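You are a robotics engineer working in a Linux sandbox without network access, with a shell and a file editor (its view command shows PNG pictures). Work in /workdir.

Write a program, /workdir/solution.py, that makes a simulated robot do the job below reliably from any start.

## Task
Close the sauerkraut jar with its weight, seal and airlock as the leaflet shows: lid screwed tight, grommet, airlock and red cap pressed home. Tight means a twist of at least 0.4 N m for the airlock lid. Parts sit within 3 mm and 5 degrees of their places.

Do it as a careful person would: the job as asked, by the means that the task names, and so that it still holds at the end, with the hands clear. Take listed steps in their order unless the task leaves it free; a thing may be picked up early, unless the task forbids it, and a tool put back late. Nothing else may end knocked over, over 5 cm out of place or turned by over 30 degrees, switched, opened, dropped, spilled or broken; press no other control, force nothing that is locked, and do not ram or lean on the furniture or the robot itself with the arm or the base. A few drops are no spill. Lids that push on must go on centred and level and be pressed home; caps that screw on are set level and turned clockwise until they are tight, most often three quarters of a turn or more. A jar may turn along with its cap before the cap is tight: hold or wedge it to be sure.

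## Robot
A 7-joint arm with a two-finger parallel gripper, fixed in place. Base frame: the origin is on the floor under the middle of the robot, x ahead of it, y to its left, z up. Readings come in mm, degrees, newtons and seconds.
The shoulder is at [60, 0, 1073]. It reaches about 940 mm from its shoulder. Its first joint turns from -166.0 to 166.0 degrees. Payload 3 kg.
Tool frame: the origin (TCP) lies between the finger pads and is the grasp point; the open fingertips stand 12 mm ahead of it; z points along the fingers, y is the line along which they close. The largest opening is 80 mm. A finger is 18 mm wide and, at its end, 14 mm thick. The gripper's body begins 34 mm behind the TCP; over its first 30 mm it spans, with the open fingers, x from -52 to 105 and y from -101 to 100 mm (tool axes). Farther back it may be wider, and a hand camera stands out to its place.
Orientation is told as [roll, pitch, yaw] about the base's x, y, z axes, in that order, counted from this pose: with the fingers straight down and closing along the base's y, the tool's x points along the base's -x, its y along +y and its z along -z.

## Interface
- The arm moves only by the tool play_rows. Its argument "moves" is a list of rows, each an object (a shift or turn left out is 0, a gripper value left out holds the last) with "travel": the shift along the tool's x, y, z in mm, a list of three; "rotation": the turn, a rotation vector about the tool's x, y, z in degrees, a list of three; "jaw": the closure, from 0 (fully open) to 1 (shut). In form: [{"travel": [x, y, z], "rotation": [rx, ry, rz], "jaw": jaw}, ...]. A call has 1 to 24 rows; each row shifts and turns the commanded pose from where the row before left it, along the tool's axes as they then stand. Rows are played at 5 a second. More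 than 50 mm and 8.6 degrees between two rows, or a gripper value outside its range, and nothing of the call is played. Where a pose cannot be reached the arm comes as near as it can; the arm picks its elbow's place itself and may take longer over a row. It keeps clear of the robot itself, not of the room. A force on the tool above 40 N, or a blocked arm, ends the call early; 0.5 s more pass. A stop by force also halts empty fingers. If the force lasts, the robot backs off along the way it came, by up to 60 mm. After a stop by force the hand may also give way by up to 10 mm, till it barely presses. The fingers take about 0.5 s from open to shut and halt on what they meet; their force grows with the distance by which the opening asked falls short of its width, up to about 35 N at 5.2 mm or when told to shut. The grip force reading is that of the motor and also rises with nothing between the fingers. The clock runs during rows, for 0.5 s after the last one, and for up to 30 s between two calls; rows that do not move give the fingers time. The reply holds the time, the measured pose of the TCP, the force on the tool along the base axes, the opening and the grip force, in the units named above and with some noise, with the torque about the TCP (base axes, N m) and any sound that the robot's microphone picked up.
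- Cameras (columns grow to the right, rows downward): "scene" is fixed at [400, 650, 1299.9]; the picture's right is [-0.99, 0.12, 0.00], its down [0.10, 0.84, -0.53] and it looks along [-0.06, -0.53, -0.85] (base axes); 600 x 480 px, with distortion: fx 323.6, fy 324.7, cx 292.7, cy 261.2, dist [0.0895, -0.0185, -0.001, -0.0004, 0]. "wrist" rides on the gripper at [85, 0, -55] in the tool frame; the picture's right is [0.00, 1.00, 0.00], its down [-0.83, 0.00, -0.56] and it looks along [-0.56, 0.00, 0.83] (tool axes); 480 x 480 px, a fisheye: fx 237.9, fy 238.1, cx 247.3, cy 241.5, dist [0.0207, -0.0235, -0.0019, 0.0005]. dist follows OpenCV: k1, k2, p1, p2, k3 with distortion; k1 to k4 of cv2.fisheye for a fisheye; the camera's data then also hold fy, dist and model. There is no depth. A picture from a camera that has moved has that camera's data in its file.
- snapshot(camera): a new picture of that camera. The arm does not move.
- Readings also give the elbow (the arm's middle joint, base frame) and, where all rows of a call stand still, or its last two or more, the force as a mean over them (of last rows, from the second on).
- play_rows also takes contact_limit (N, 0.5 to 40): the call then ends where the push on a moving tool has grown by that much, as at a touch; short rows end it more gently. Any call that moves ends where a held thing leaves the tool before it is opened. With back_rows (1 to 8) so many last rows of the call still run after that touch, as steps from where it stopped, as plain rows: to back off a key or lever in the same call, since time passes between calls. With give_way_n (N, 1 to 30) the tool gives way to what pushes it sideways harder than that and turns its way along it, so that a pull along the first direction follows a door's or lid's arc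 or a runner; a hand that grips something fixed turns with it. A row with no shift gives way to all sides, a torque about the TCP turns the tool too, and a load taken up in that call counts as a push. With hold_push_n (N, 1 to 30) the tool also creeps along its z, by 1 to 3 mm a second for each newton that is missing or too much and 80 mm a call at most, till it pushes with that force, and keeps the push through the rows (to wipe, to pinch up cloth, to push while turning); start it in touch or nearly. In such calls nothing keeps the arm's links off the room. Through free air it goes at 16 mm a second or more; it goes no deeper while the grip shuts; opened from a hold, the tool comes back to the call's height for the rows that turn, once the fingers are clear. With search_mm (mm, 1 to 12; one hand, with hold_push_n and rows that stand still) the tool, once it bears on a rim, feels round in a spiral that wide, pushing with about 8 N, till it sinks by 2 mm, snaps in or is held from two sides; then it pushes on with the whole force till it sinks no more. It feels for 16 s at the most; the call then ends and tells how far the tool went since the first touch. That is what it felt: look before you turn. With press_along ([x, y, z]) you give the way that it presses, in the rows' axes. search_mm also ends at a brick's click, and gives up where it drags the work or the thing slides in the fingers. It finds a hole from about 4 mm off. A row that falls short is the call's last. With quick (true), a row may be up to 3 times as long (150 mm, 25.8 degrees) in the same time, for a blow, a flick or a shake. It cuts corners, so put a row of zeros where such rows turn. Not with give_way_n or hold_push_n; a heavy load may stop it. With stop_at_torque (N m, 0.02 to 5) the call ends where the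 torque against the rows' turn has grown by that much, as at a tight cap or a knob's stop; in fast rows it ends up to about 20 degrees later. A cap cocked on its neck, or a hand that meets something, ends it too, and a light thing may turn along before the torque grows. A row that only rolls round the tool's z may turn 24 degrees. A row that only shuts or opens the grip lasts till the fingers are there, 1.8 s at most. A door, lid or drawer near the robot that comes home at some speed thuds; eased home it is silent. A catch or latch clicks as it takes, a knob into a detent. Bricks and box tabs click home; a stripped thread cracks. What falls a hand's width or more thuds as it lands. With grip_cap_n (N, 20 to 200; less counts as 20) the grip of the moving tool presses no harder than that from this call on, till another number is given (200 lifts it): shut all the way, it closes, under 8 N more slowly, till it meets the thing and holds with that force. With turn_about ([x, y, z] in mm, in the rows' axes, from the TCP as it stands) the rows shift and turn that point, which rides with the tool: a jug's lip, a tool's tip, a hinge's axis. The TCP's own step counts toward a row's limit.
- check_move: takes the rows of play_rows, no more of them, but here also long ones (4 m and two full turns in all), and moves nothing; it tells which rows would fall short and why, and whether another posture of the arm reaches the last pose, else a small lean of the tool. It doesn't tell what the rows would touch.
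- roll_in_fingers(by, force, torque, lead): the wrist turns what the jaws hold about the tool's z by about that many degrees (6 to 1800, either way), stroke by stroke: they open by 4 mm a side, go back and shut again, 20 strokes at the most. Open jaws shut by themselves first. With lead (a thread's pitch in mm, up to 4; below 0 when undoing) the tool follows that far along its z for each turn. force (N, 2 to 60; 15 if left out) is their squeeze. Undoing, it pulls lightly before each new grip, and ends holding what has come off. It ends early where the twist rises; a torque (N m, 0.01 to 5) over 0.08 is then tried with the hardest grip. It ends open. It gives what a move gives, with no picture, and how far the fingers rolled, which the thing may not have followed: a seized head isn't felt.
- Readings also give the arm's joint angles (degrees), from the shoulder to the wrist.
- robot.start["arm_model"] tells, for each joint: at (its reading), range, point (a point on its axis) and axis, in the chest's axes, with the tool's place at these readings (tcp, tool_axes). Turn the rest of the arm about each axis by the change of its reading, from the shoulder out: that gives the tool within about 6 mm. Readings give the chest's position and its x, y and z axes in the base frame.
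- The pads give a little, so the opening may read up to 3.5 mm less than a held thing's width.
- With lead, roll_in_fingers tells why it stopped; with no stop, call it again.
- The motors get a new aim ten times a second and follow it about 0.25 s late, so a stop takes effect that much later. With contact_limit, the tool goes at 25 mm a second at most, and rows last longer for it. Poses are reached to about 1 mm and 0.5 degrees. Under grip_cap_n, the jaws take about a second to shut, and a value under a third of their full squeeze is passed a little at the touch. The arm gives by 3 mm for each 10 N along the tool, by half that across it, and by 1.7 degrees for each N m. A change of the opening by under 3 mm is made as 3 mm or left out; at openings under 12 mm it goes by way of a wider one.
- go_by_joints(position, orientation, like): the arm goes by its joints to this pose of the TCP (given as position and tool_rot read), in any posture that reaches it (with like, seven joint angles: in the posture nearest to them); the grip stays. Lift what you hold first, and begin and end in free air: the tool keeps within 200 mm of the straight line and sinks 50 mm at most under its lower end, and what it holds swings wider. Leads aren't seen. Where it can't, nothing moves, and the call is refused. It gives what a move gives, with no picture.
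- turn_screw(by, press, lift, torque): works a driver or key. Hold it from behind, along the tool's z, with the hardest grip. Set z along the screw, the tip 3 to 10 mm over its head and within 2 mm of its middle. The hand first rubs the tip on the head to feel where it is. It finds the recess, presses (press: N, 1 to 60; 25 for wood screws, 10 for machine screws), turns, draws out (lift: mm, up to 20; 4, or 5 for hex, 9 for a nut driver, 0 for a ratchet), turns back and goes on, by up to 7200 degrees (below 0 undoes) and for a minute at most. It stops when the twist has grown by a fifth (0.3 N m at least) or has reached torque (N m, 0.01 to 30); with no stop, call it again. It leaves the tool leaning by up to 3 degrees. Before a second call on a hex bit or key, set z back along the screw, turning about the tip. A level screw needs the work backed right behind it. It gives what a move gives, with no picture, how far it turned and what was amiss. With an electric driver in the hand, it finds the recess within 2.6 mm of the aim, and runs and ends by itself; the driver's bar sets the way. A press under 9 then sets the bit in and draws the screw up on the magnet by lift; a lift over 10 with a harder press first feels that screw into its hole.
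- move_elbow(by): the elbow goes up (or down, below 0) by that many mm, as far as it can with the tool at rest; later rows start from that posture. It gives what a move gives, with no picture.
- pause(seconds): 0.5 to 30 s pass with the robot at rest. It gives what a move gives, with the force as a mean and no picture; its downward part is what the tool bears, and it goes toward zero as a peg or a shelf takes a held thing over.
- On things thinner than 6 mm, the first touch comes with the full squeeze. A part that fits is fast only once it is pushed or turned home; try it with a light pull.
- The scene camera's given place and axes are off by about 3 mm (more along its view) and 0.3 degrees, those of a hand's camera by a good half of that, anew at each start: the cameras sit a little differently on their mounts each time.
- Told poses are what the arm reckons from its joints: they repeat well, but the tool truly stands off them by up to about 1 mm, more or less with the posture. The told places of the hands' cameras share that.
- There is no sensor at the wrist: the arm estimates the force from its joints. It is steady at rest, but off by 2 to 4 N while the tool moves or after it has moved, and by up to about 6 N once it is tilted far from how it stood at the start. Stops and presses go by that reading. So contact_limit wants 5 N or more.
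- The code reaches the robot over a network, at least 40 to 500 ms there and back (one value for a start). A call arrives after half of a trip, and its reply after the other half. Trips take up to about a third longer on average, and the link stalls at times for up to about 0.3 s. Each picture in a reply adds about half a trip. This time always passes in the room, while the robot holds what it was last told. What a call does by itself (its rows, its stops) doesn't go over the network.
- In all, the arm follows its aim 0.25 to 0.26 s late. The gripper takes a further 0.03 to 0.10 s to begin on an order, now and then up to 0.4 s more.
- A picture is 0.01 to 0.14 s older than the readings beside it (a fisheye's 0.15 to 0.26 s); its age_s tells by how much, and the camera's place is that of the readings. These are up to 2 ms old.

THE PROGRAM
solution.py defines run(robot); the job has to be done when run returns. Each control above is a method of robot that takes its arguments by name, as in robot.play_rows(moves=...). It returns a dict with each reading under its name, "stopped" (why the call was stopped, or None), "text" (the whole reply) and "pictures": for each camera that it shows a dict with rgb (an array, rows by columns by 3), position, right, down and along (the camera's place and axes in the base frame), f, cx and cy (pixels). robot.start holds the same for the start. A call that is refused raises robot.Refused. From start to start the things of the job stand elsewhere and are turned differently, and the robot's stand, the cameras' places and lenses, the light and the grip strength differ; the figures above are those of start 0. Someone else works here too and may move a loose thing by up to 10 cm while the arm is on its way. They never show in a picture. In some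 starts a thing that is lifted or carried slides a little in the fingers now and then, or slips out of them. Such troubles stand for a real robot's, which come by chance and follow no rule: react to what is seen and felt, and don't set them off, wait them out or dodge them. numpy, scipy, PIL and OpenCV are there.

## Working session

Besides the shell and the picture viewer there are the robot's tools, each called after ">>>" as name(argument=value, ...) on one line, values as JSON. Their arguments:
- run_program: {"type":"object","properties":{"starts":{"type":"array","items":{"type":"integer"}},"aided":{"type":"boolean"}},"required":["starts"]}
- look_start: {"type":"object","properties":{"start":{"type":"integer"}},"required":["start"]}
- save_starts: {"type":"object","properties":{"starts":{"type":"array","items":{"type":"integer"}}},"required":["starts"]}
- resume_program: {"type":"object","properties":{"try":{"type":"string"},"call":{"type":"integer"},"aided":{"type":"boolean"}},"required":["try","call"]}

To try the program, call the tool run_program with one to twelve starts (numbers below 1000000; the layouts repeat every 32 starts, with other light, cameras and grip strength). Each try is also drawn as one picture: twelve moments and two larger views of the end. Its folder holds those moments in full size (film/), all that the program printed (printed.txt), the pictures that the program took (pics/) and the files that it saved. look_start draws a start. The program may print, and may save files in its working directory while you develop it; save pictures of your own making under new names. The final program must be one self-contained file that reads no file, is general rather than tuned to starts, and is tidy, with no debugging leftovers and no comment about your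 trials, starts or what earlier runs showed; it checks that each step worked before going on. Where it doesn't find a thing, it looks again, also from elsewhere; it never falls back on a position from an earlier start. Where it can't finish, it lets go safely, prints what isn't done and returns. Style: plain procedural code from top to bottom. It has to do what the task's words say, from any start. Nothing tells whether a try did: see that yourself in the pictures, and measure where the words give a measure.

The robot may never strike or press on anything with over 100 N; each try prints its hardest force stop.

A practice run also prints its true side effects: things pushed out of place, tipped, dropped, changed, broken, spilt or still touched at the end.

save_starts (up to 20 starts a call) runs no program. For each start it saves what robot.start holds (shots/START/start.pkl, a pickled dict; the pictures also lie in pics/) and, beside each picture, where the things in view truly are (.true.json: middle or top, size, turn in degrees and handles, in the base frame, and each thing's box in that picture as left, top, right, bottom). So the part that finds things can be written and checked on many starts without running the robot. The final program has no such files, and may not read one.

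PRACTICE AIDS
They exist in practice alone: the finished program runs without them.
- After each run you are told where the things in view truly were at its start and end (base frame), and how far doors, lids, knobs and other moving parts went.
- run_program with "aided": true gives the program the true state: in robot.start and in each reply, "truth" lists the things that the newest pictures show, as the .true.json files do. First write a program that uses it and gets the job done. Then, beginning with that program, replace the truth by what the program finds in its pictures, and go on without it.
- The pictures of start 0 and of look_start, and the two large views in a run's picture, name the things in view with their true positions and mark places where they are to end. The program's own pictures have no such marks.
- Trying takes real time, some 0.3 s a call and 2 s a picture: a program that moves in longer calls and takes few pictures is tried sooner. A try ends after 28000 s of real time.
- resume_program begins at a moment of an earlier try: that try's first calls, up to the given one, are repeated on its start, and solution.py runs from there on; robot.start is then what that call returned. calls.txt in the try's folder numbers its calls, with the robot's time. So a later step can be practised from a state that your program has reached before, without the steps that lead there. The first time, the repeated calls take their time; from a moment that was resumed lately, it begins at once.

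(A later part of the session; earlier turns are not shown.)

```bash
cd /workdir && ls && cat build.sh && wc -l p1_base.py p2_plan.py p3_vision.py p4_steps.py && cat p1_base.py
```

```text
build.sh
cache.py
cam.py
data.py
dev.py
dev0.py
edit.py
ex0.py
ex1.py
ex2.py
ex3.py
ex4.py
ex5.py
ex_state.py
final.py
kin0.py
lg.sh
lib0.py
log.py
mont.py
off.py
offp.py
p1_base.py
p2_plan.py
p3_vision.py
p4_steps.py
pics
runs
shots
show.py
solution.py
start0
stat1.py
stat2.py
t1.py
t10.py
t11.py
t2.py
t20.py
t21.py
t22.py
t23.py
t24.py
t3.py
t30.py
t31.py
t32.py
t33.py
t34.py
t35.py
t36.py
t37.py
t38.py
t39.py
t4.py
t40.py
t41.py
t42.py
t43.py
t5.py
t50.py
t51.py
t52.py
t53.py
t54.py
t55.py
t56.py
t57.py
t58.py
t59.py
t6.py
t60.py
t61.py
t7.py
t8.py
t9.py
tmp
cd /workdir; cat p1_base.py p2_plan.py p3_vision.py p4_steps.py > final.py
if [ "$1" = final ]; then cp final.py solution.py; else cat final.py log.py $1 > solution.py; fi; python -c "import solution"
  146 p1_base.py
  259 p2_plan.py
  382 p3_vision.py
  573 p4_steps.py
 1360 total
"""Close the sauerkraut jar: weight, seal, lid, grommet, airlock body, float, cap.

Lengths are in mm, angles in degrees, forces in N; positions are in the base frame.
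"""
from itertools import product
from types import SimpleNamespace

import cv2
import numpy as np
from scipy.spatial.transform import Rotation

TABLE = 740.0
TRAVEL = 1100.0
UP = np.array([0.0, 0.0, 1.0])
TOOL_DOWN = np.diag([-1.0, 1.0, -1.0])
MAP_CORNER, MAP_CELL, MAP_SIZE = np.array([-500.0, -700.0]), 4.0, 475
RIM = 176.0

# Each part as coaxial tubes: outer radius, bottom, top, inner radius.
SHAPES = {
    "weight": [(35, 0, 12, 0), (10.5, 12, 36, 0)],
    "seal": [(36, 0, 10, 33), (41.5, 10, 13, 33)],
    "lid": [(46.5, 0, 20, 0), (25, 20, 37, 0)],
    "grommet": [(7, 0, 9, 0), (12, 9, 19, 0)],
    "body": [(4, 0, 20, 0), (11, 20, 23, 0), (17, 23, 84, 0)],
    "float": [(11, 0, 50, 0)],
    "cap": [(20, 0, 13, 0)],
}
# Where the fingertips go, measured from the part's foot, and the opening at which they hold it.
GRIPS = {"weight": (24, 21.5), "seal": (3, 7.5), "lid": (22.5, 49), "grommet": (10.5, 22.5),
         "body": (44, 33), "float": (38.5, 21), "cap": (1.5, 38.5)}
# The height above the table at which each part's foot belongs.
SEATS = {"weight": 126.0, "seal": 166.0, "lid": 162.5, "grommet": 191.5, "body": 192.0, "float": 218.0, "cap": 266.5}
# The height of the foot when the part is let go, how far off that may be, and the height of its opening's rim.
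RESTS = {"weight": (126, 25, 176), "seal": (172, 8, 176), "lid": (171.5, 4, 180), "grommet": (191.5, 4, 199.5),
         "body": (193.7, 3.7, 210.5), "float": (237.5, 15, 276), "cap": (267, 4.5, 276)}
# When a part counts as put on: the least score, and how far aside, how high and how tilted it may be.
LEEWAY = {"weight": (0.35, 3, 8, 8), "seal": (0.45, 3, 4, 5), "lid": (0.45, 4, 14, 7), "grommet": (0.4, 3, 9, 12),
          "body": (0.3, 5, 8, 10), "float": (0.4, 5, 8, 10), "cap": (0.4, 4, 9, 15)}
# The tilts at which a part can rest. Cups show the same outline either way up.
TILTS = {"weight": [0, 140], "seal": [0, 180], "lid": [0], "grommet": [0, 58, 90, 180],
         "body": [90, 180], "float": [0, 90], "cap": [0, 90]}
CUPS = ["float", "cap"]
PUSH_FITS = ["grommet", "body", "cap"]

now = SimpleNamespace(robot=None, reply=None, held=None, gripped=None, snaps=0)
arm = SimpleNamespace()
dice = np.random.default_rng(0)
camera = SimpleNamespace(mount=None, cream=None, error=np.zeros(6))
room = SimpleNamespace(parts={}, jar=None, jar_yaw=0.0, fitted=[], maps=[], cloth=None)


class Trouble(Exception):
    """A step went wrong in a way that another attempt may put right."""


# ---------------------------------------------------------------- geometry

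def unit(v):
    return v / np.linalg.norm(v, axis=-1, keepdims=True)


def turn(axis, degrees):
    return Rotation.from_rotvec(np.radians(degrees) * np.asarray(axis, float)).as_matrix()


def heading(degrees):
    return turn(UP, degrees)[..., 0]


def azimuth(v):
    return np.degrees(np.arctan2(v[1], v[0]))


def angle_between(a, b):
    return np.degrees(np.arccos(np.clip(a @ b, -1, 1)))


def least_turn(a, b):
    """The smallest rotation that takes direction a to direction b."""
    return Rotation.align_vectors([b], [a])[0].as_matrix()


def pose(foot, axis=UP):
    return SimpleNamespace(foot=np.array(foot, float), axis=np.array(axis, float))


def columns(rows):
    return [np.array(column) for column in zip(*rows)]


def length(name):
    return SHAPES[name][-1][2]


def middle(name, part):
    return part.foot + length(name) / 2 * part.axis


def seat(name):
    return pose(room.jar + SEATS[name] * UP)


def tool_axes(yaw, lean=0.0):
    """Fingers down, camera looking toward yaw; a positive lean points the fingers that way too."""
    return turn(UP, yaw) @ turn([0, 1, 0], -lean) @ TOOL_DOWN


# ---------------------------------------------------------------- moving

def act(call, **arguments):
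    """Call the robot. A push fit snaps as it takes and pops as it lets go, so the sounds tell how many hold."""
    now.reply = getattr(now.robot, call)(**arguments)
    heard = now.reply.get("heard") or ""
    now.snaps += heard.count("snap") - heard.count("pop")
    return now.reply


def tool_pose():
    told = Rotation.from_euler("xyz", now.reply["tool_rot"], degrees=True).as_matrix()
    return np.array(now.reply["position"], float), told @ TOOL_DOWN


def move(goal, axes=None, step=40.0, **limits):
    """Go straight to a pose. Returns why the arm stopped early, or None."""
    place, old = tool_pose()
    spin = Rotation.from_matrix(old.T @ (old if axes is None else axes)).as_rotvec(degrees=True)
    count = int(np.ceil(max(1, np.linalg.norm(goal - place) / step, np.linalg.norm(spin) / 8)))
    rows = []
    for k in range(count):
        row_axes = old @ Rotation.from_rotvec(spin * k / count, degrees=True).as_matrix()
        rows.append({"travel": (row_axes.T @ (goal - place) / count).tolist(),
                     "rotation": (spin / count).tolist()})
    for k in range(0, count, 24):
        if act("play_rows", moves=rows[k:k + 24], **limits)["stopped"]:
            return now.reply["stopped"]
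    return None


def rise(height, **limits):
    return move(tool_pose()[0] + height * UP, **limits)


def set_jaws(opening, **limits):
    act("play_rows", moves=[{"jaw": float(np.clip(1 - opening / 80, 0, 1))}], **limits)
    return now.reply["opening"]
```

```bash
cd /workdir && cat p4_steps.py | head -420
```

```text
# ---------------------------------------------------------------- looking around

def jar_bearing():
    return azimuth(room.jar - arm.points[0])


def look_from(bearing, distance, yaw, height=TRAVEL):
    """Take a picture from high up; bearing and distance count from the shoulder."""
    place = arm.points[0] * [1, 1, 0] + distance * heading(bearing) + height * UP
    go_to([(place - back * heading(bearing), tool_axes(bearing + yaw + side), back / 4 + abs(side) / 2)
           for back in (0, 50, 100) for side in (0, -30, 30)], 80)
    return snapshot()


def sweep_for_jar():
    views = []
    for bearings, distance in (([-30, 10, 50, 90], 480), ([-60, -15, 30, 75, 110], 620)):
        if azimuth(tool_pose()[0]) > 30:
            bearings.reverse()
        views += [look_from(bearing, distance, 0, 1150) for bearing in bearings]
        balance(views)
        room.jar = find_jar(views)
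        if room.jar is not None:
            return views
    raise Trouble("the jar is nowhere to be seen")


def circle_jar():
    """Calibrate the camera and measure the jar's place, from four sides."""
    bearing = jar_bearing()
    go_to([(room.jar + (RIM + 120) * UP, tool_axes(bearing), 0)], 80)
    for yaws in ((-90, 0, 90, 180), (180, 90, 0, -90)):
        views = []
        for yaw in yaws:
            travel(room.jar + (RIM + 60) * UP, tool_axes(bearing + yaw))
            views.append(snapshot())
        calibrate(views)
        rim = fit("jar", pose(room.jar), views, (20, 20, 0.5, 0, 0, 0), 25)
        rim = fit("jar", rim, views, (5, 5, 4, 0, 0, 0), 4)
        room.jar = np.array([*rim.foot[:2], TABLE])
        if rim.score > 0.22:
            # The cloth's pattern leaves the scale open; the jar's height settles it.
            stretch = RIM / (RIM + rim.foot[2] - TABLE) - 1
            camera.error[:3] += stretch * (views[0].eye - room.jar) @ views[0].axes
            return views
    raise Trouble("the jar's rim is not where it should be")


def survey():
    """Find the jar, and map the parts and all else on the table."""
    set_jaws(80)
    views = sweep_for_jar() + circle_jar()
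    views += [look_from(jar_bearing() + side, 700, 180 - side) for side in (-22, 0, 22)]
    for view in views:
        aim(view)
    map_room(views)
    room.parts = find_parts(list(SHAPES), views)


def look_at(spot, line=0 * UP):
    """Take close pictures of a spot from two sides, if possible along a line."""
    go_overhead()
    set_jaws(80)
    views = []
    for _ in range(2):
        poses = []
        for height, lean, yaw in product((110, 160, 220, 290), (0, 15, -15, 30), range(0, 360, 30)):
            axes = tool_axes(yaw, lean)
            place = spot - height * axes[:, 2]
            eye = place + axes @ camera.mount
            if spot[2] < TABLE + 100 and behind_jar(eye, spot + 20 * unit(room.jar - spot), stack_top()):
                continue
            alike = sum(np.exp(-angle_between(unit(eye - spot), unit(view.eye - spot)) / 30) for view in views)
            poses.append((place, axes, height / 8 + abs(lean) / 4 + 50 * alike - 40 * abs(unit(eye - spot) @ line)))
        go_to(poses, 80)
        views.append(snapshot())
    return views


def loose_parts():
    return [name for name in SHAPES if name not in room.fitted]


def over_jar(point):
    return np.linalg.norm((point - room.jar)[:2]) < 55 and point[2] > TABLE + 100


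def see_on_jar(name):
    """The part's pose if it shows at or near its seat, else None. The jar's place follows what is fixed to it."""
    views = look_at(middle(name, seat(name)))
    shown, tip = ("float's top", 0) if name == "float" else (name, 3)
    part = fit(shown, seat(name), views, (6, 6, 8, 2 * tip, 2 * tip, 0), 12)
    part = fit(shown, part, views, (3, 3, 3, tip, tip, 0), 4)
    if part.score < LEEWAY[name][0]:
        return None
    if name in ("seal", "lid", "grommet", "body") and in_place(name, part):
        room.jar[:2] = fit(name, seat(name), views, (3, 3, 5, 0, 0, 0), 6).foot[:2]
    return part


def see_on_table(name, spot):
    """The part's pose if close pictures show it at or near this spot, else None."""
    for _ in range(3):
        views = look_at(spot)
        found = find_parts(loose_parts(), views, np.linalg.norm(map_points(0) - spot, axis=-1) < 170)
        room.parts.update({other: part for other, part in found.items()
                           if part.score > 0.6 and np.linalg.norm(middle(other, part) - spot) < 120})
        part = found.get(name)
        if part is None or part.score < 0.33:
            return None
        shift, spot = np.linalg.norm(middle(name, part) - spot), middle(name, part)
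        if shift < 45 and name in CUPS:
            return open_end_as_foot(name, part, views if part.axis[2] > 0.7 else look_at(spot, part.axis))
        if shift < 45:
            return part
    return None


def locate(name):
    """Measure a part from close by. Where it is not as expected, search the table and the top of the jar."""
    for distance, yaw in ((700, 150), (450, 0), (600, -80), (None, None)):
        if name in room.parts:
            spot = middle(name, room.parts.pop(name))
            part = see_on_jar(name) if over_jar(spot) else see_on_table(name, spot)
            if part is not None:
                room.parts[name] = part
                return part
        if distance is not None:
            views = [look_from(jar_bearing() + side, distance, yaw) for side in (-40, -14, 14, 40)]
            part = find_parts([name], views).get(name)
            room.parts[name] = part if part is not None and part.score > 0.25 else seat(name)
    room.parts.pop(name, None)
    raise Trouble(f"the {name} is nowhere to be seen")


def in_place(name, part):
    _, aside, above, tilt = LEEWAY[name]
    offset = middle(name, part) - middle(name, seat(name))
    return np.linalg.norm(offset[:2]) < aside and -8 < offset[2] < above and angle_between(part.axis, UP) < tilt


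# ---------------------------------------------------------------- picking up

def grips(name, part, opening, shifts):
    """Poses for taking a part from which it can also be put on, with costs.

    A lean is the angle between the fingers and the part's axis; a shift moves the pads sideways on the part.
    """
    frame = turn(UP, azimuth(part.axis)) @ turn([0, 1, 0], angle_between(part.axis, UP))
    most = {"weight": 25, "seal": 40, "lid": 40, "body": 90}.get(name, 60)
    poses = []
    for lean, yaw, shift in product(np.arange(-90, 91, 7.5), range(0, 360, 15), shifts):
        own = tool_axes(yaw, lean)
        axes = frame @ own
        slant, slope = angle_between(axes[:, 2], -UP), abs(axes[2, 1])
        if abs(lean) > most or slant > 50 or slope > 0.3:
            continue
        offset = (GRIPS[name][0] + abs(own[2]) @ [9, 0, 12]) * UP + (37 * own[:, 1] if name == "seal" else 0)
        place = part.foot + frame @ offset + shift * unit(np.cross(UP, axes[:, 1]))
        place[2] = max(place[2], TABLE + 1.5 + abs(axes[2]) @ [9, opening / 2 + 14, 12])
        poses.append((place, axes, 0.5 * abs(lean) + 0.01 * slant ** 2 + 40 * slope + 8 * (shift != 0)))
    if not poses:
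        return []
    places, axes, costs = columns(poses)
    later = hand_gap(room.jar + (RESTS[name][0] + 3) * UP + (places - part.foot) @ frame, frame.T @ axes,
                     hand_balls(GRIPS[name][1]), obstacles(name, loose=False))
    return [(places[k], axes[k], costs[k] + 20 * np.exp(-later[k] / 5)) for k in np.flatnonzero(later > 0)]


def rough_grips(name, part, opening, shifts):
    """Random poses for taking a part by its bulk, only to set it down better."""
    yaw, lean, roll, shift = dice.uniform(-1, 1, (4, 20000, 1)) * np.reshape([180, 55, 15, 2 * max(shifts)], (4, 1, 1))
    axes = tool_axes(yaw, lean) @ turn([1, 0, 0], roll)
    across, along = axes[:, :, 1], axes[:, :, 2]
    bulk = part.foot + np.mean(max(OUTLINES[name])[1:3]) * part.axis
    places = bulk + 37 * (name == "seal") * across + shift * np.cross(UP, across)
    places[:, 2] = np.maximum(places[:, 2], TABLE + 1.5 + abs(axes[:, 2]) @ [9, opening / 2 + 14, 12])
    too_deep = np.maximum((along * places).sum(axis=1) - lowest(name, part, along) - 30, 0)
    costs = 0.5 * angle_between(along, -part.axis) + 3 * too_deep + (15 * (lean < 0) + 2 * abs(roll) + 2 * abs(shift))[:, 0]
    askew = abs(across @ part.axis) * (0.2 if name == "grommet" else 1)
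    return [(places[k] - too_deep[k] * along[k], axes[k], costs[k] + 100 * askew[k]) for k in np.flatnonzero(askew < 0.2)]


def ways_to_grip(name, part, kind):
    """Routes to a kind of grip on the part, each with the opening that it allows; the best first."""
    width = 69 if name == "weight" and kind is rough_grips else GRIPS[name][1]
    shift, found = 14 if name == "body" else 4, []
    for opening, shifts, extra in ((min(width + 18, 80), [0], 0), (width + 7, [0, -shift, shift], 15)):
        for route in plan(kind(name, part, opening, shifts), hand_balls(opening), obstacles(name), 45, True):
            route.opening, route.width, route.cost = opening, width, route.cost + extra
            found.append(route)
        if found and found[0].gap > 6:
            break
    return sorted(found, key=lambda route: route.cost)


def slides(name, part):
    """Shifts over the cloth, with costs, that would give the hand more room to grip a part."""
    solids, opening = obstacles(name), GRIPS[name][1] + 18
    takes = grips(name, part, opening, [0])
    if not takes or over_jar(middle(name, part)):
        return []
    places, axes, _ = columns(takes)
    core = np.array([[*(part.foot + height * part.axis), radius] for radius, *ends, _ in SHAPES[name] for height in ends])
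    rolling = 30 * (name in ("body", "float") and part.axis[2] < 0.5)
    found = []
    for side, far in product(range(0, 360, 15), (25, 50, 80, 120, 160)):
        path = np.linspace(0, far, 9)[:, None] * heading(azimuth(part.axis) + side)
        beside = (gaps(core[:, :3] + path[:, None], solids, -np.inf) - core[:, 3]).min(axis=1)
        if beside.min() > min(beside[0], 0) - 3 and room.cloth[cell_of(middle(name, part) + path[-1])]:
            there = np.minimum(hand_gap(places + path[-1], axes, hand_balls(opening), solids),
                               wrist_gap(places + path[-1], axes, solids))
            found.append((path[-1], far / 8 + 2.5 * max(25 - np.sort(there)[-4:].mean(), 0) + rolling * abs(heading(side)[1])))
    return found


def touches(name, part, ways, opening):
    """Random poses from which a finger can move a part these ways: behind it, or on top of a flat one."""
    count, centre = len(ways), middle(name, part)
    axes = tool_axes(dice.uniform(0, 360, (count, 1)), dice.uniform(-45, 45, (count, 1)))
    finger = abs(np.einsum("ni,nij->nj", ways, axes)) @ [9, 7 if opening else 14, 0]
    tips = centre + (lowest(name, part, ways) - ways @ centre - finger - 8)[:, None] * ways
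    tips[:, 2] = dice.uniform(lowest(name, part) + 3, centre[2] + 1, count).clip(max=lowest(name, part) + 12)
    radius, _, top, _ = dice.choice(SHAPES[name], count).T
    drags = (radius >= 20) & (part.axis[2] > 0.95) & (dice.random(count) < 0.5)
    tops = part.foot + (top + 3)[:, None] * UP + (radius - 8)[:, None] * dice.permutation(ways)
    tips = np.where(drags[:, None], tops, tips) + 9 * abs(axes[:, 2, :1]) * UP
    side = dice.choice([-1, 1], (count, 1)) * (opening / 2 + 7 if opening else 0)
    return tips - 12 * axes[:, :, 2] + side * axes[:, :, 1], axes, drags


def ways_to_shove(name, part):
    """Routes to the part, each with a stroke that then slides it to a roomier place; the best first."""
    solids, found, options = obstacles(name), [], slides(name, part)
    for opening in (0, 80) if options else ():
        shifts, costs = columns([options[k] for k in dice.integers(len(options), size=12000)])
        places, axes, drags = touches(name, part, unit(shifts), opening)
        balls = hand_balls(opening)
        least = np.min([hand_gap(places + share * shifts, axes, balls, solids) for share in (0, 0.5, 1)], axis=0)
        costs += 25 * drags + opening / 8 + 60 * (1 + axes[:, 2, 2]) + tightness(least)
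        free = np.flatnonzero(least > 0)
        routes = plan([(places[k], axes[k], costs[k]) for k in free], balls, obstacles(), 45, True, 200)
        for route in routes:
            route.shift, route.drags, route.opening = shifts[free[route.choice]], drags[free[route.choice]], opening
        if routes:
            joints, ends, axes = columns([(route.joints, route.place + route.shift, route.axes) for route in routes])
            found += [route for route, gap in zip(routes, follow(joints, ends, axes, balls, solids, 10)[1]) if gap > 0]
    return sorted(found, key=lambda route: route.cost)


def approach(name, route):
    move(route.place, route.axes, step=5, contact_limit=7)
    if np.linalg.norm(tool_pose()[0] - route.place) > 4:
        travel(route.hover, step=10)
        raise Trouble(f"the fingers met something on their way to the {name}")


def shove(name, part):
    """Slide a part that cannot be gripped where it lies."""
    route = take_route(ways_to_shove(name, part))
    set_jaws(route.opening)
    approach(name, route)
    if route.drags:
        rise(-7, step=2, contact_limit=6)
        move(tool_pose()[0] + route.shift, step=5, hold_push_n=6, press_along=(-route.axes[2]).tolist())
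    else:
        move(route.place + route.shift + 8 * unit(route.shift), step=5, contact_limit=10)
    room.parts[name] = pose(part.foot + (tool_pose()[0] - route.place) * [1, 1, 0], part.axis)
    if not route.drags:
        move(tool_pose()[0] - 5 * unit(route.shift), step=5)
    travel(tool_pose()[0] + route.hover - route.place, step=5, contact_limit=8)


def in_room(held):
    place, axes = tool_pose()
    return pose(place + axes @ held.foot, axes @ held.axis)


def in_hand(part):
    place, axes = tool_pose()
    return pose((part.foot - place) @ axes, part.axis @ axes)


def holding():
    return now.held is not None and now.reply["opening"] > 0.6


def carry(name, goal, axes=None, **options):
    travel(goal, axes, **options)
    if not holding():
        raise Trouble(f"the {name} slipped out of the fingers")


def see_held(name, guess):
    """How a picture shows the part in the fingers, or None. The body is too clear to show there."""
    if name == "body":
        return None
    slack = (3, 1, 4, 5, 5, 0) if name == "seal" else (1.2, 0, 5, 0, 3, 0)
    seen = fit(name, in_room(guess), [snapshot()], slack, 9, tool_pose()[1])
    return in_hand(seen) if seen.score > 0.4 else None


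def watch_for_slide(name):
    """Compare the held part with how it should look, and allow for any slide."""
    gripped, before = now.gripped
    seen = see_held(name, gripped)
    if seen is None or before is None:
        return
    slide, tip = middle(name, seen) - middle(name, before), least_turn(before.axis, seen.axis)
    if name == "seal" or np.linalg.norm(slide) > 2 or angle_between(before.axis, seen.axis) > 3:
        axis = tip @ gripped.axis
        now.held = pose(middle(name, gripped) + slide - length(name) / 2 * axis, axis)


def pick(name, part, routes):
    route = take_route(routes)
    set_jaws(route.opening)
    seen = fit(name, part, [snapshot()], (2, 2, 0.3, 0, 0, 3))
    if seen.score < 0.25 or np.linalg.norm(middle(name, seen) - middle(name, part)) > 4:
        raise Trouble(f"the {name} has moved")
    approach(name, route)
    squash = {"grommet": 13, "seal": 6.5}.get(name, 4)
    if not -squash < set_jaws(0) - route.width < 3:
        set_jaws(route.opening)
        travel(route.hover, step=10)
        raise Trouble(f"the fingers missed the {name}")
    now.held = in_hand(part)
    if name != "seal":
        axis = unit(now.held.axis * [1, 0, 1])
        now.held = pose((middle(name, now.held) - length(name) / 2 * axis) * [1, 0, 1], axis)
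    now.gripped = now.held, now.held if name == "seal" else see_held(name, now.held)
    carry(name, route.hover, step=8)


def let_go(name, opening, way_out):
    set_jaws(opening)
    room.parts[name], now.held = in_room(now.held), None
    travel(tool_pose()[0] + way_out, step=10)


def put_down(name):
    """Set the held part on a free patch of the table, as nearly upright as the hand allows; the body is laid flat."""
    spots = map_points(0)[::8, ::8][cv2.erode(np.uint8(room.cloth), disc(60))[::8, ::8] > 0]
    costs = abs(np.linalg.norm(spots[:, :2], axis=1) - 620) / 8 + np.linalg.norm(spots - room.jar, axis=1) / 20
    costs += 200 * np.exp(-gaps(spots, obstacles(name), floor=-np.inf) / 50)
    poses = []
    for yaw, lean in product(range(0, 360, 30), np.arange(-90, 91, 7.5)):
        axes = tool_axes(yaw, lean)
        part = pose(axes @ now.held.foot, axes @ now.held.axis)
        tilt = abs(angle_between(part.axis, UP) - 90 * (name == "body"))
        place = -middle(name, part) * [1, 1, 0] - lowest(name, part) * UP
        poses += [(spots[k] + place + drop * UP, axes, costs[k] + 2 * tilt + drop)
                  for k in np.argsort(costs)[:8] for drop in (3, 12, 22, 22 if name == "seal" else 45)]
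    route = go_to(poses, now.reply["opening"], 35, name)
    rise(-39, step=2, contact_limit=6)
    let_go(name, 75, route.axes[:, 2] * [-90, -90, 0])


# ---------------------------------------------------------------- putting on

def tool_for(height, axes):
    """The tool's pose, near these axes, that holds the part upright over the jar with its foot at this height."""
    axes = least_turn(axes @ now.held.axis, UP) @ axes
    return room.jar + height * UP - axes @ now.held.foot, axes


def push(force, **options):
    """Press straight down with this force."""
    act("play_rows", moves=[{}] * 8, hold_push_n=force, press_along=(-tool_pose()[1][2]).tolist(), **options)


def held_height():
    return in_room(now.held).foot[2] - TABLE


def put_on(name):
    """Bring the held part over the jar, lower it into its opening and let go."""
    rest, slack, rim = RESTS[name]
    go_overhead()
    upright = tool_for(0, tool_pose()[1])[1]
    poses = [(*tool_for(rest + 3, turn(UP, yaw) @ upright), 0) for yaw in range(0, 360, 15)]
    go_to(poses, now.reply["opening"], rim + 25 - rest, name)
    watch_for_slide(name)
    for height in (rim + 14, rim + 9):
        carry(name, *tool_for(height, tool_pose()[1]), step=10)
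    act("pause", seconds=0.5)
    move(*tool_for(rest - 6, tool_pose()[1]), step=2, contact_limit=6)
    if holding() and held_height() > rest + slack:
        push(28 if name == "grommet" else 8, search_mm=5)
        if name != "grommet":
            rise(min(0, rest - 6 - held_height()), step=2, contact_limit=6)
    if not holding():
        raise Trouble(f"the {name} slipped out of the fingers")
    if abs(held_height() - rest) > slack and not snapped(name):
        raise Trouble(f"the {name} did not go in")
    let_go(name, GRIPS[name][1] + {"weight": 6, "seal": 10}.get(name, 15), 30 * UP)


def snapped(name):
    return name in PUSH_FITS and now.snaps > PUSH_FITS.index(name)


def press_home(name):
    """Press on a push fit with the fingertips until it and all below it have snapped."""
    opening = 18 if name == "body" else 0
    home = room.jar + (SEATS[name] + length(name) + 12) * UP
    route = go_to([(home + 3 * UP, tool_axes(yaw), 0) for yaw in range(0, 360, 30)], opening, 20, name)
    set_jaws(opening)
    for aside, extra in (((0, 0), 0), ((1, -1), 2), ((-1, 1), 3), ((-1, -1), 3)):
        travel(home + [*aside, 12], route.axes, step=10)
        rise(-16, step=2, contact_limit=6)
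        for force in (12, 18, 24, 30):
            if not snapped(name):
                push(force, give_way_n=1)
        for _ in range(extra):
            if not snapped(name):
                rise(-1.2)
        height = tool_pose()[0][2] - home[2]
```

```bash
cd /workdir && sed -n 420,580p p4_steps.py; echo -------; cat log.py; echo ------; cat ex0.py; echo -----; cat ex5.py
```

```text
        height = tool_pose()[0][2] - home[2]
        push(2, give_way_n=1)
        rise(10, step=3)
        if snapped(name):
            return
    if abs(height) > 2:
        raise Trouble(f"the {name} does not go home")
    print(f"The {name} is down on its seat, but no snap was heard")
    now.snaps = PUSH_FITS.index(name) + 1


def walk_float(part):
    """With a fingertip on the float's top, swivel it toward the middle about one edge of its foot."""
    inward = unit((room.jar - part.foot) * [1, 1, 0])
    top = room.jar + (SEATS["float"] + length("float") + 12) * UP - 2 * inward
    poses = [(top + 12 * UP - 15 * axes[:, 1], axes, 0) for axes in map(tool_axes, range(0, 360, 30))]
    route = go_to(poses, 16, 10, "float")
    set_jaws(16)
    travel(route.place, route.axes)
    rise(-16, step=2, contact_limit=5)
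    if abs(tool_pose()[0][2] - top[2]) < 3:
        edge = np.cross(UP, inward) @ route.axes
        push(5)
        act("play_rows", moves=[{"travel": edge.tolist()}] + [{"rotation": [0, 0, -2.5]}] * 8,
            hold_push_n=5, turn_about=(9 * edge + [0, 15, 0]).tolist())
    rise(17, step=3)


def centre_float(part):
    """The float drops the last bit and may bounce aside."""
    for _ in range(6):
        if part is None or np.linalg.norm((part.foot - room.jar)[:2]) < 1.3:
            return
        walk_float(part)
        part = see_on_jar("float")
    print("The float may sit off its middle")


def twist():
    return -now.reply["torque"][2]


def turn_lid():
    """One clockwise stroke. Returns the greatest twist that the lid has taken."""
    free, most = twist(), 0
    set_jaws(0)
    if abs(now.reply["opening"] - GRIPS["lid"][1]) > 4:
        raise Trouble("the fingers missed the lid")
    rows = int(min(now.reply["joints allow a turn about the tool's z of"][0] - 30, 240) // 10)
    if act("play_rows", moves=[{"rotation": [0, 0, 10]}] * rows, hold_push_n=5, stop_at_torque=0.3)["stopped"]:
        for _ in range(16):
            act("play_rows", moves=[{"rotation": [0, 0, 1.5 if most < 0.55 else 1.0]}])
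            most = max(most, abs(twist() - free))
            if most > 0.8:
                break
    return most


def screw_lid(lid):
    """Turn the lid, stroke by stroke, until it is tight."""
    opening, height = GRIPS["lid"][1] + 16, lid.foot[2] + GRIPS["lid"][0] + 12
    yaws = [jar_bearing() + yaw for yaw in (180, 150, 120)]
    go_to([(room.jar + (height - TABLE) * UP, tool_axes(yaw), 5 * k) for k, yaw in enumerate(yaws)], opening, 30, "lid")
    set_jaws(opening)
    firm = 0
    for _ in range(8):
        move(np.array([*room.jar[:2], height]), tool_axes(azimuth(-tool_pose()[1][:, 0])), step=5, contact_limit=7)
        most = turn_lid()
        height = tool_pose()[0][2]
        set_jaws(opening)
        travel(tool_pose()[0] + 25 * UP, step=10)
        firm += most > 0.6
        if most > 0.8 or firm > 1:
            return
        back = -now.reply["joints allow a turn about the tool's z of"][1] - 25
        act("play_rows", moves=[{"rotation": [0, 0, -20]}] * int(np.clip(back // 20, 1, 13)))
    raise Trouble("the lid does not get tight")


# ---------------------------------------------------------------- the job

def fasten(name, part):
    """Screw or press a part home, and see that it has come down to its seat."""
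    if name == "lid":
        screw_lid(part)
    elif not snapped(name):
        press_home(name)
    part = see_on_jar(name)
    if part is not None and part.foot[2] > seat(name).foot[2] + 5:
        raise Trouble(f"the {name} stands too high")


def back_off(name):
    """After trouble, empty the hand safely and draw it back."""
    try:
        if holding():
            put_down(name)
        elif now.held is not None:
            lost = middle(name, in_room(now.held))
            room.parts[name] = seat(name) if over_jar(lost) else pose([*lost[:2], TABLE])
            now.held = None
            set_jaws(GRIPS[name][1] + 6)
        go_overhead()
    except (Trouble, now.robot.Refused) as trouble:
        print(f"While backing off: {trouble}")


def assemble(name):
    """Look, act and look again until the part is on the jar and fast. Returns whether it is."""
    misses = 0
    for _ in range(12):
        try:
            if holding():
                put_on(name)
            part = seat(name) if snapped(name) else locate(name)
            if in_place(name, part):
                if name == "lid" or name in PUSH_FITS:
                    fasten(name, part)
                elif name == "float":
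                    centre_float(part)
                return True
            go_overhead()
            misses += 1
            for kind, finish in [(grips, put_on), (rough_grips, put_down)][max((misses - 1) % 4 - 1, 0):]:
                routes = ways_to_grip(name, part, kind)
                if routes:
                    pick(name, part, routes)
                    misses = 0
                    finish(name)
                    break
            else:
                shove(name, part)
        except (Trouble, now.robot.Refused) as trouble:
            print(f"Trouble with the {name}: {trouble}")
            back_off(name)
    return False


def run(robot):
    now.robot, now.reply = robot, robot.start
    learn_arm(robot.start)
    place, axes = tool_pose()
    camera.mount = (robot.start["pictures"]["wrist"]["position"] - place) @ axes
    try:
        survey()
        for name in SHAPES:
            if not assemble(name):
                break
            room.fitted.append(name)
            room.parts.pop(name, None)
        go_overhead()
    except (Trouble, robot.Refused) as trouble:
        print(f"Stopped: {trouble}")
    print(f"Not done: {', '.join(loose_parts())}" if loose_parts() else "The jar is closed")
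-------


# ======== development logging
import pickle,time,functools,sys
np.set_printoptions(precision=1,suppress=True,linewidth=220)
_T={};_n=[0];_calls=[0];_lines=[];_events=[]
def L(*a):
    _lines.append(f"[{_calls[0]} {now.reply['clock']:.0f}s] "+' '.join(' '.join(str(x) for x in a).split(' ')).replace('  ',' '));open('log.txt','w').write('\n'.join(_lines)+'\n')
def print(*a):
    L('PRINT',*a);sys.stdout.write(' '.join(str(x) for x in a)[:110]+'\n')
def _tr(r):
    for t in r.get('truth',[]):
        if t['name'].split()[-1]!='jar' or 'kraut' in t['name']:_T[t['name'].split()[-1]]=t
def _err(n,part):
    if n not in _T or part is None:return ''
    t=_T[n];c=middle(n,part) if n!='jar' else part.foot+92*UP
    return f"err {c-t['centre']} tilt {angle_between(part.axis,UP):.1f}/{t['tilt']}"
def _cur():return (loose_parts()+['cap'])[0]
def _rel(n):return (np.array(_T[n]['centre'])-[*_T.get('jar',_T[n])['centre'][:2],0]).astype(int) if n in _T else ''
_act=act
def act(call,**a):
    _calls[0]+=1
    try:r=_act(call,**a)
    except now.robot.Refused as e:L('REFUSED',call,str(e)[:200]);raise
    _tr(r);n=_cur()
    if r['stopped'] or r.get('heard') or _verbose[0] or 'hold_push_n' in a:
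        L(' .',np.array(r['position']),'F',np.array(r['ft_force']),'Tz',r['torque'][2],r['opening'],_rel(n),_T.get(n,{}).get('tilt'),
          {k:v for k,v in a.items() if k in('hold_push_n','search_mm')} or '',('HEARD '+r['heard']) if r.get('heard') else '',('STOP '+r['stopped'][11:70]) if r['stopped'] else '')
    return r
_verbose=[None]
class _R:
    def __init__(s,r):s.r=r
    def __getattr__(s,k):return getattr(s.r,k)
    def snapshot(s,camera):
        r=s.r.snapshot(camera=camera);_calls[0]+=1;_tr(r);_n[0]+=1
        r['reply']={k:v for k,v in now.reply.items() if k!='pictures'};r['T']=dict(_T);r['state']=_state()
        pickle.dump(r,open(f'v{_n[0]:03}.pkl','wb'));return r
def _state():
    return dict(camera=dict(vars(camera)),room={k:(v.copy() if hasattr(v,'copy') else v) for k,v in vars(room).items() if k not in('maps','cloth')},held=now.held,now={k:v for k,v in vars(now).items() if k not in('robot','reply')})
def _wrap(name,after):
    f=globals()[name]
    def g(*a,**k):
        t=time.process_time();r=f(*a,**k);after(r,a,time.process_time()-t);return r
    globals()[name]=g
def _mark(name):
    f=globals()[name]
    def g(*a,**k):
        L('>>',name,*[x for x in a if isinstance(x,str)]);pickle.dump((_state(),room.maps,room.cloth,_T,vars(arm),now.reply['joint angles']),open(f's{_calls[0]:03}.pkl','wb'))
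        if name in('turn_lid',):_verbose[0]=1
        try:return f(*a,**k)
        finally:_verbose[0]=None
    globals()[name]=g
_fit=fit
def fit(name,guess,views,*a,**k):
    r=_fit(name,guess,views,*a,**k);who=sys._getframe(1).f_code.co_name
    if who!='identify':L(' fit',who,name,f'v{_n[0]} score {r.score:.2f} moved',r.foot-guess.foot,f'{angle_between(r.axis,guess.axis):.1f}deg',_err(name,r))
    return r
_wrap('find_parts',lambda r,a,t:L(f' found v{_n[0]}',*[f"{chr(10)+' '*16 if len(a[1])>4 else ''}{n} {p.score:.2f} {middle(n,p).round()} {_err(n,p)}" for n,p in r.items() if n==a[0][0] or len(a[1])>4]))
_wrap('plan',lambda r,a,t:L(f' plan {t:.1f}s n={len(r)}',*([f'cost {r[0].cost:.0f} gap {r[0].gap:.0f} slant {angle_between(r[0].axes[:,2],-UP):.0f} joints {r[0].posture is not None}',r[0].joints.round()] if r else [])))
_wrap('circle_jar',lambda r,a,t:L(' cal',np.round(camera.error*10),camera.mount))
_wrap('watch_for_slide',lambda r,a,t:L(' held',a[0],'slide',middle(a[0],now.held)-middle(a[0],now.gripped[0]),f'{angle_between(now.held.axis,now.gripped[0].axis):.1f}deg',now.reply['opening'],_err(a[0],in_room(now.held))))
_wrap('set_jaws',lambda r,a,t:a[0]==0 and L(' shut',r,now.reply['finger_force']))
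_wrap('travel',lambda r,a,t:r or L(' SHORT',a[0],now.reply['position'],now.reply['joint angles']))
_wrap('turn_lid',lambda r,a,t:L(f' twist {r:.2f}'))
_let=let_go
def let_go(n,*w):
    L('>> let_go',n,f'foot {in_room(now.held).foot-room.jar}',_err(n,in_room(now.held)),'true',_rel(n));_let(n,*w)
_wrap('open_end_as_foot',lambda r,a,t:L(' ends',a[0],'flipped' if r is not a[1] else 'kept',_err(a[0],r)))
for _f in('assemble','pick','shove','put_on','press_home','screw_lid','put_down','turn_lid','back_off'):_mark(_f)
_run=run
def run(robot):
    _tr(robot.start);now.reply=robot.start;t=time.time()
    try:_run(_R(robot))
    finally:
        L('END real',round(time.time()-t),'cpu',round(time.process_time()),'snaps',now.snaps,*[f"{n}{_rel(n)}{t['tilt']}" for n,t in _T.items() if n in SHAPES])
------

# ======== experiment helpers
np.set_printoptions(precision=1,suppress=True,linewidth=220)
_T={};_act=act;WATCH=['cap']
def act(call,**a):
    r=_act(call,**a)
    for t in r.get('truth',[]):_T[t['name'].split()[-1]]=t
    line=' '.join(map(str,[f"{r['clock']:.0f}",np.array(r['position'])-O,'F',np.array(r['ft_force']),*[f"{(np.array(_T[w]['centre'])-O).astype(int)}{_T[w]['tilt']}" for w in WATCH if w in _T],r.get('heard') or '',(r['stopped'] or '')[16:50]]))
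    open('ex.txt','a').write(' '.join(line.split())+'\n')
    return r
def begin(robot):
    now.robot,now.reply=robot,robot.start;learn_arm(robot.start) if 'arm_model' in robot.start else None
    act('pause',seconds=0.5)
def still(n,**k):return act('play_rows',moves=[{}]*n,**k)

O=np.array([595,150,900])
def note(*a):open('ex.txt','a').write('# '+' '.join(map(str,a))+'\n')
-----

_dropped=set();_put_on=put_on
def put_on(name):
    rng=np.random.default_rng(int(abs(room.jar[1]*100))+len(name))
    if name in _dropped or name=='lid' or (name in('weight','body') and rng.random()<.5):return _put_on(name)
    _dropped.add(name);go_overhead()
    p,a=tool_pose();goal=p+(room.jar-p)*[1,1,0]*rng.uniform(0,.3)
    if name in('seal','cap','weight'):
        spots=map_points(0)[::8,::8][cv2.erode(np.uint8(room.cloth),disc(100))[::8,::8]>0]
        c=abs(np.linalg.norm(spots[:,:2],axis=1)-620)/8+200*np.exp(-gaps(spots,obstacles(name),floor=-np.inf)/80)
        go_to([(spots[k]+(130 if name=='seal' else 110)*UP,tool_axes(y,l),c[k]+abs(abs(l)-115)) for k in np.argsort(c)[:20] for y in range(0,360,20) for l in(-115,-105,-95,95,105,115)],40,1,name)
        set_jaws(GRIPS[name][1]+8);travel(tool_pose()[0]-60*tool_pose()[1][:,2])
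    else:
        travel(goal);set_jaws(GRIPS[name][1]+4)
    act('pause',seconds=2);set_jaws(0);L('DROPPED',name)
    raise Trouble('forced drop')
```

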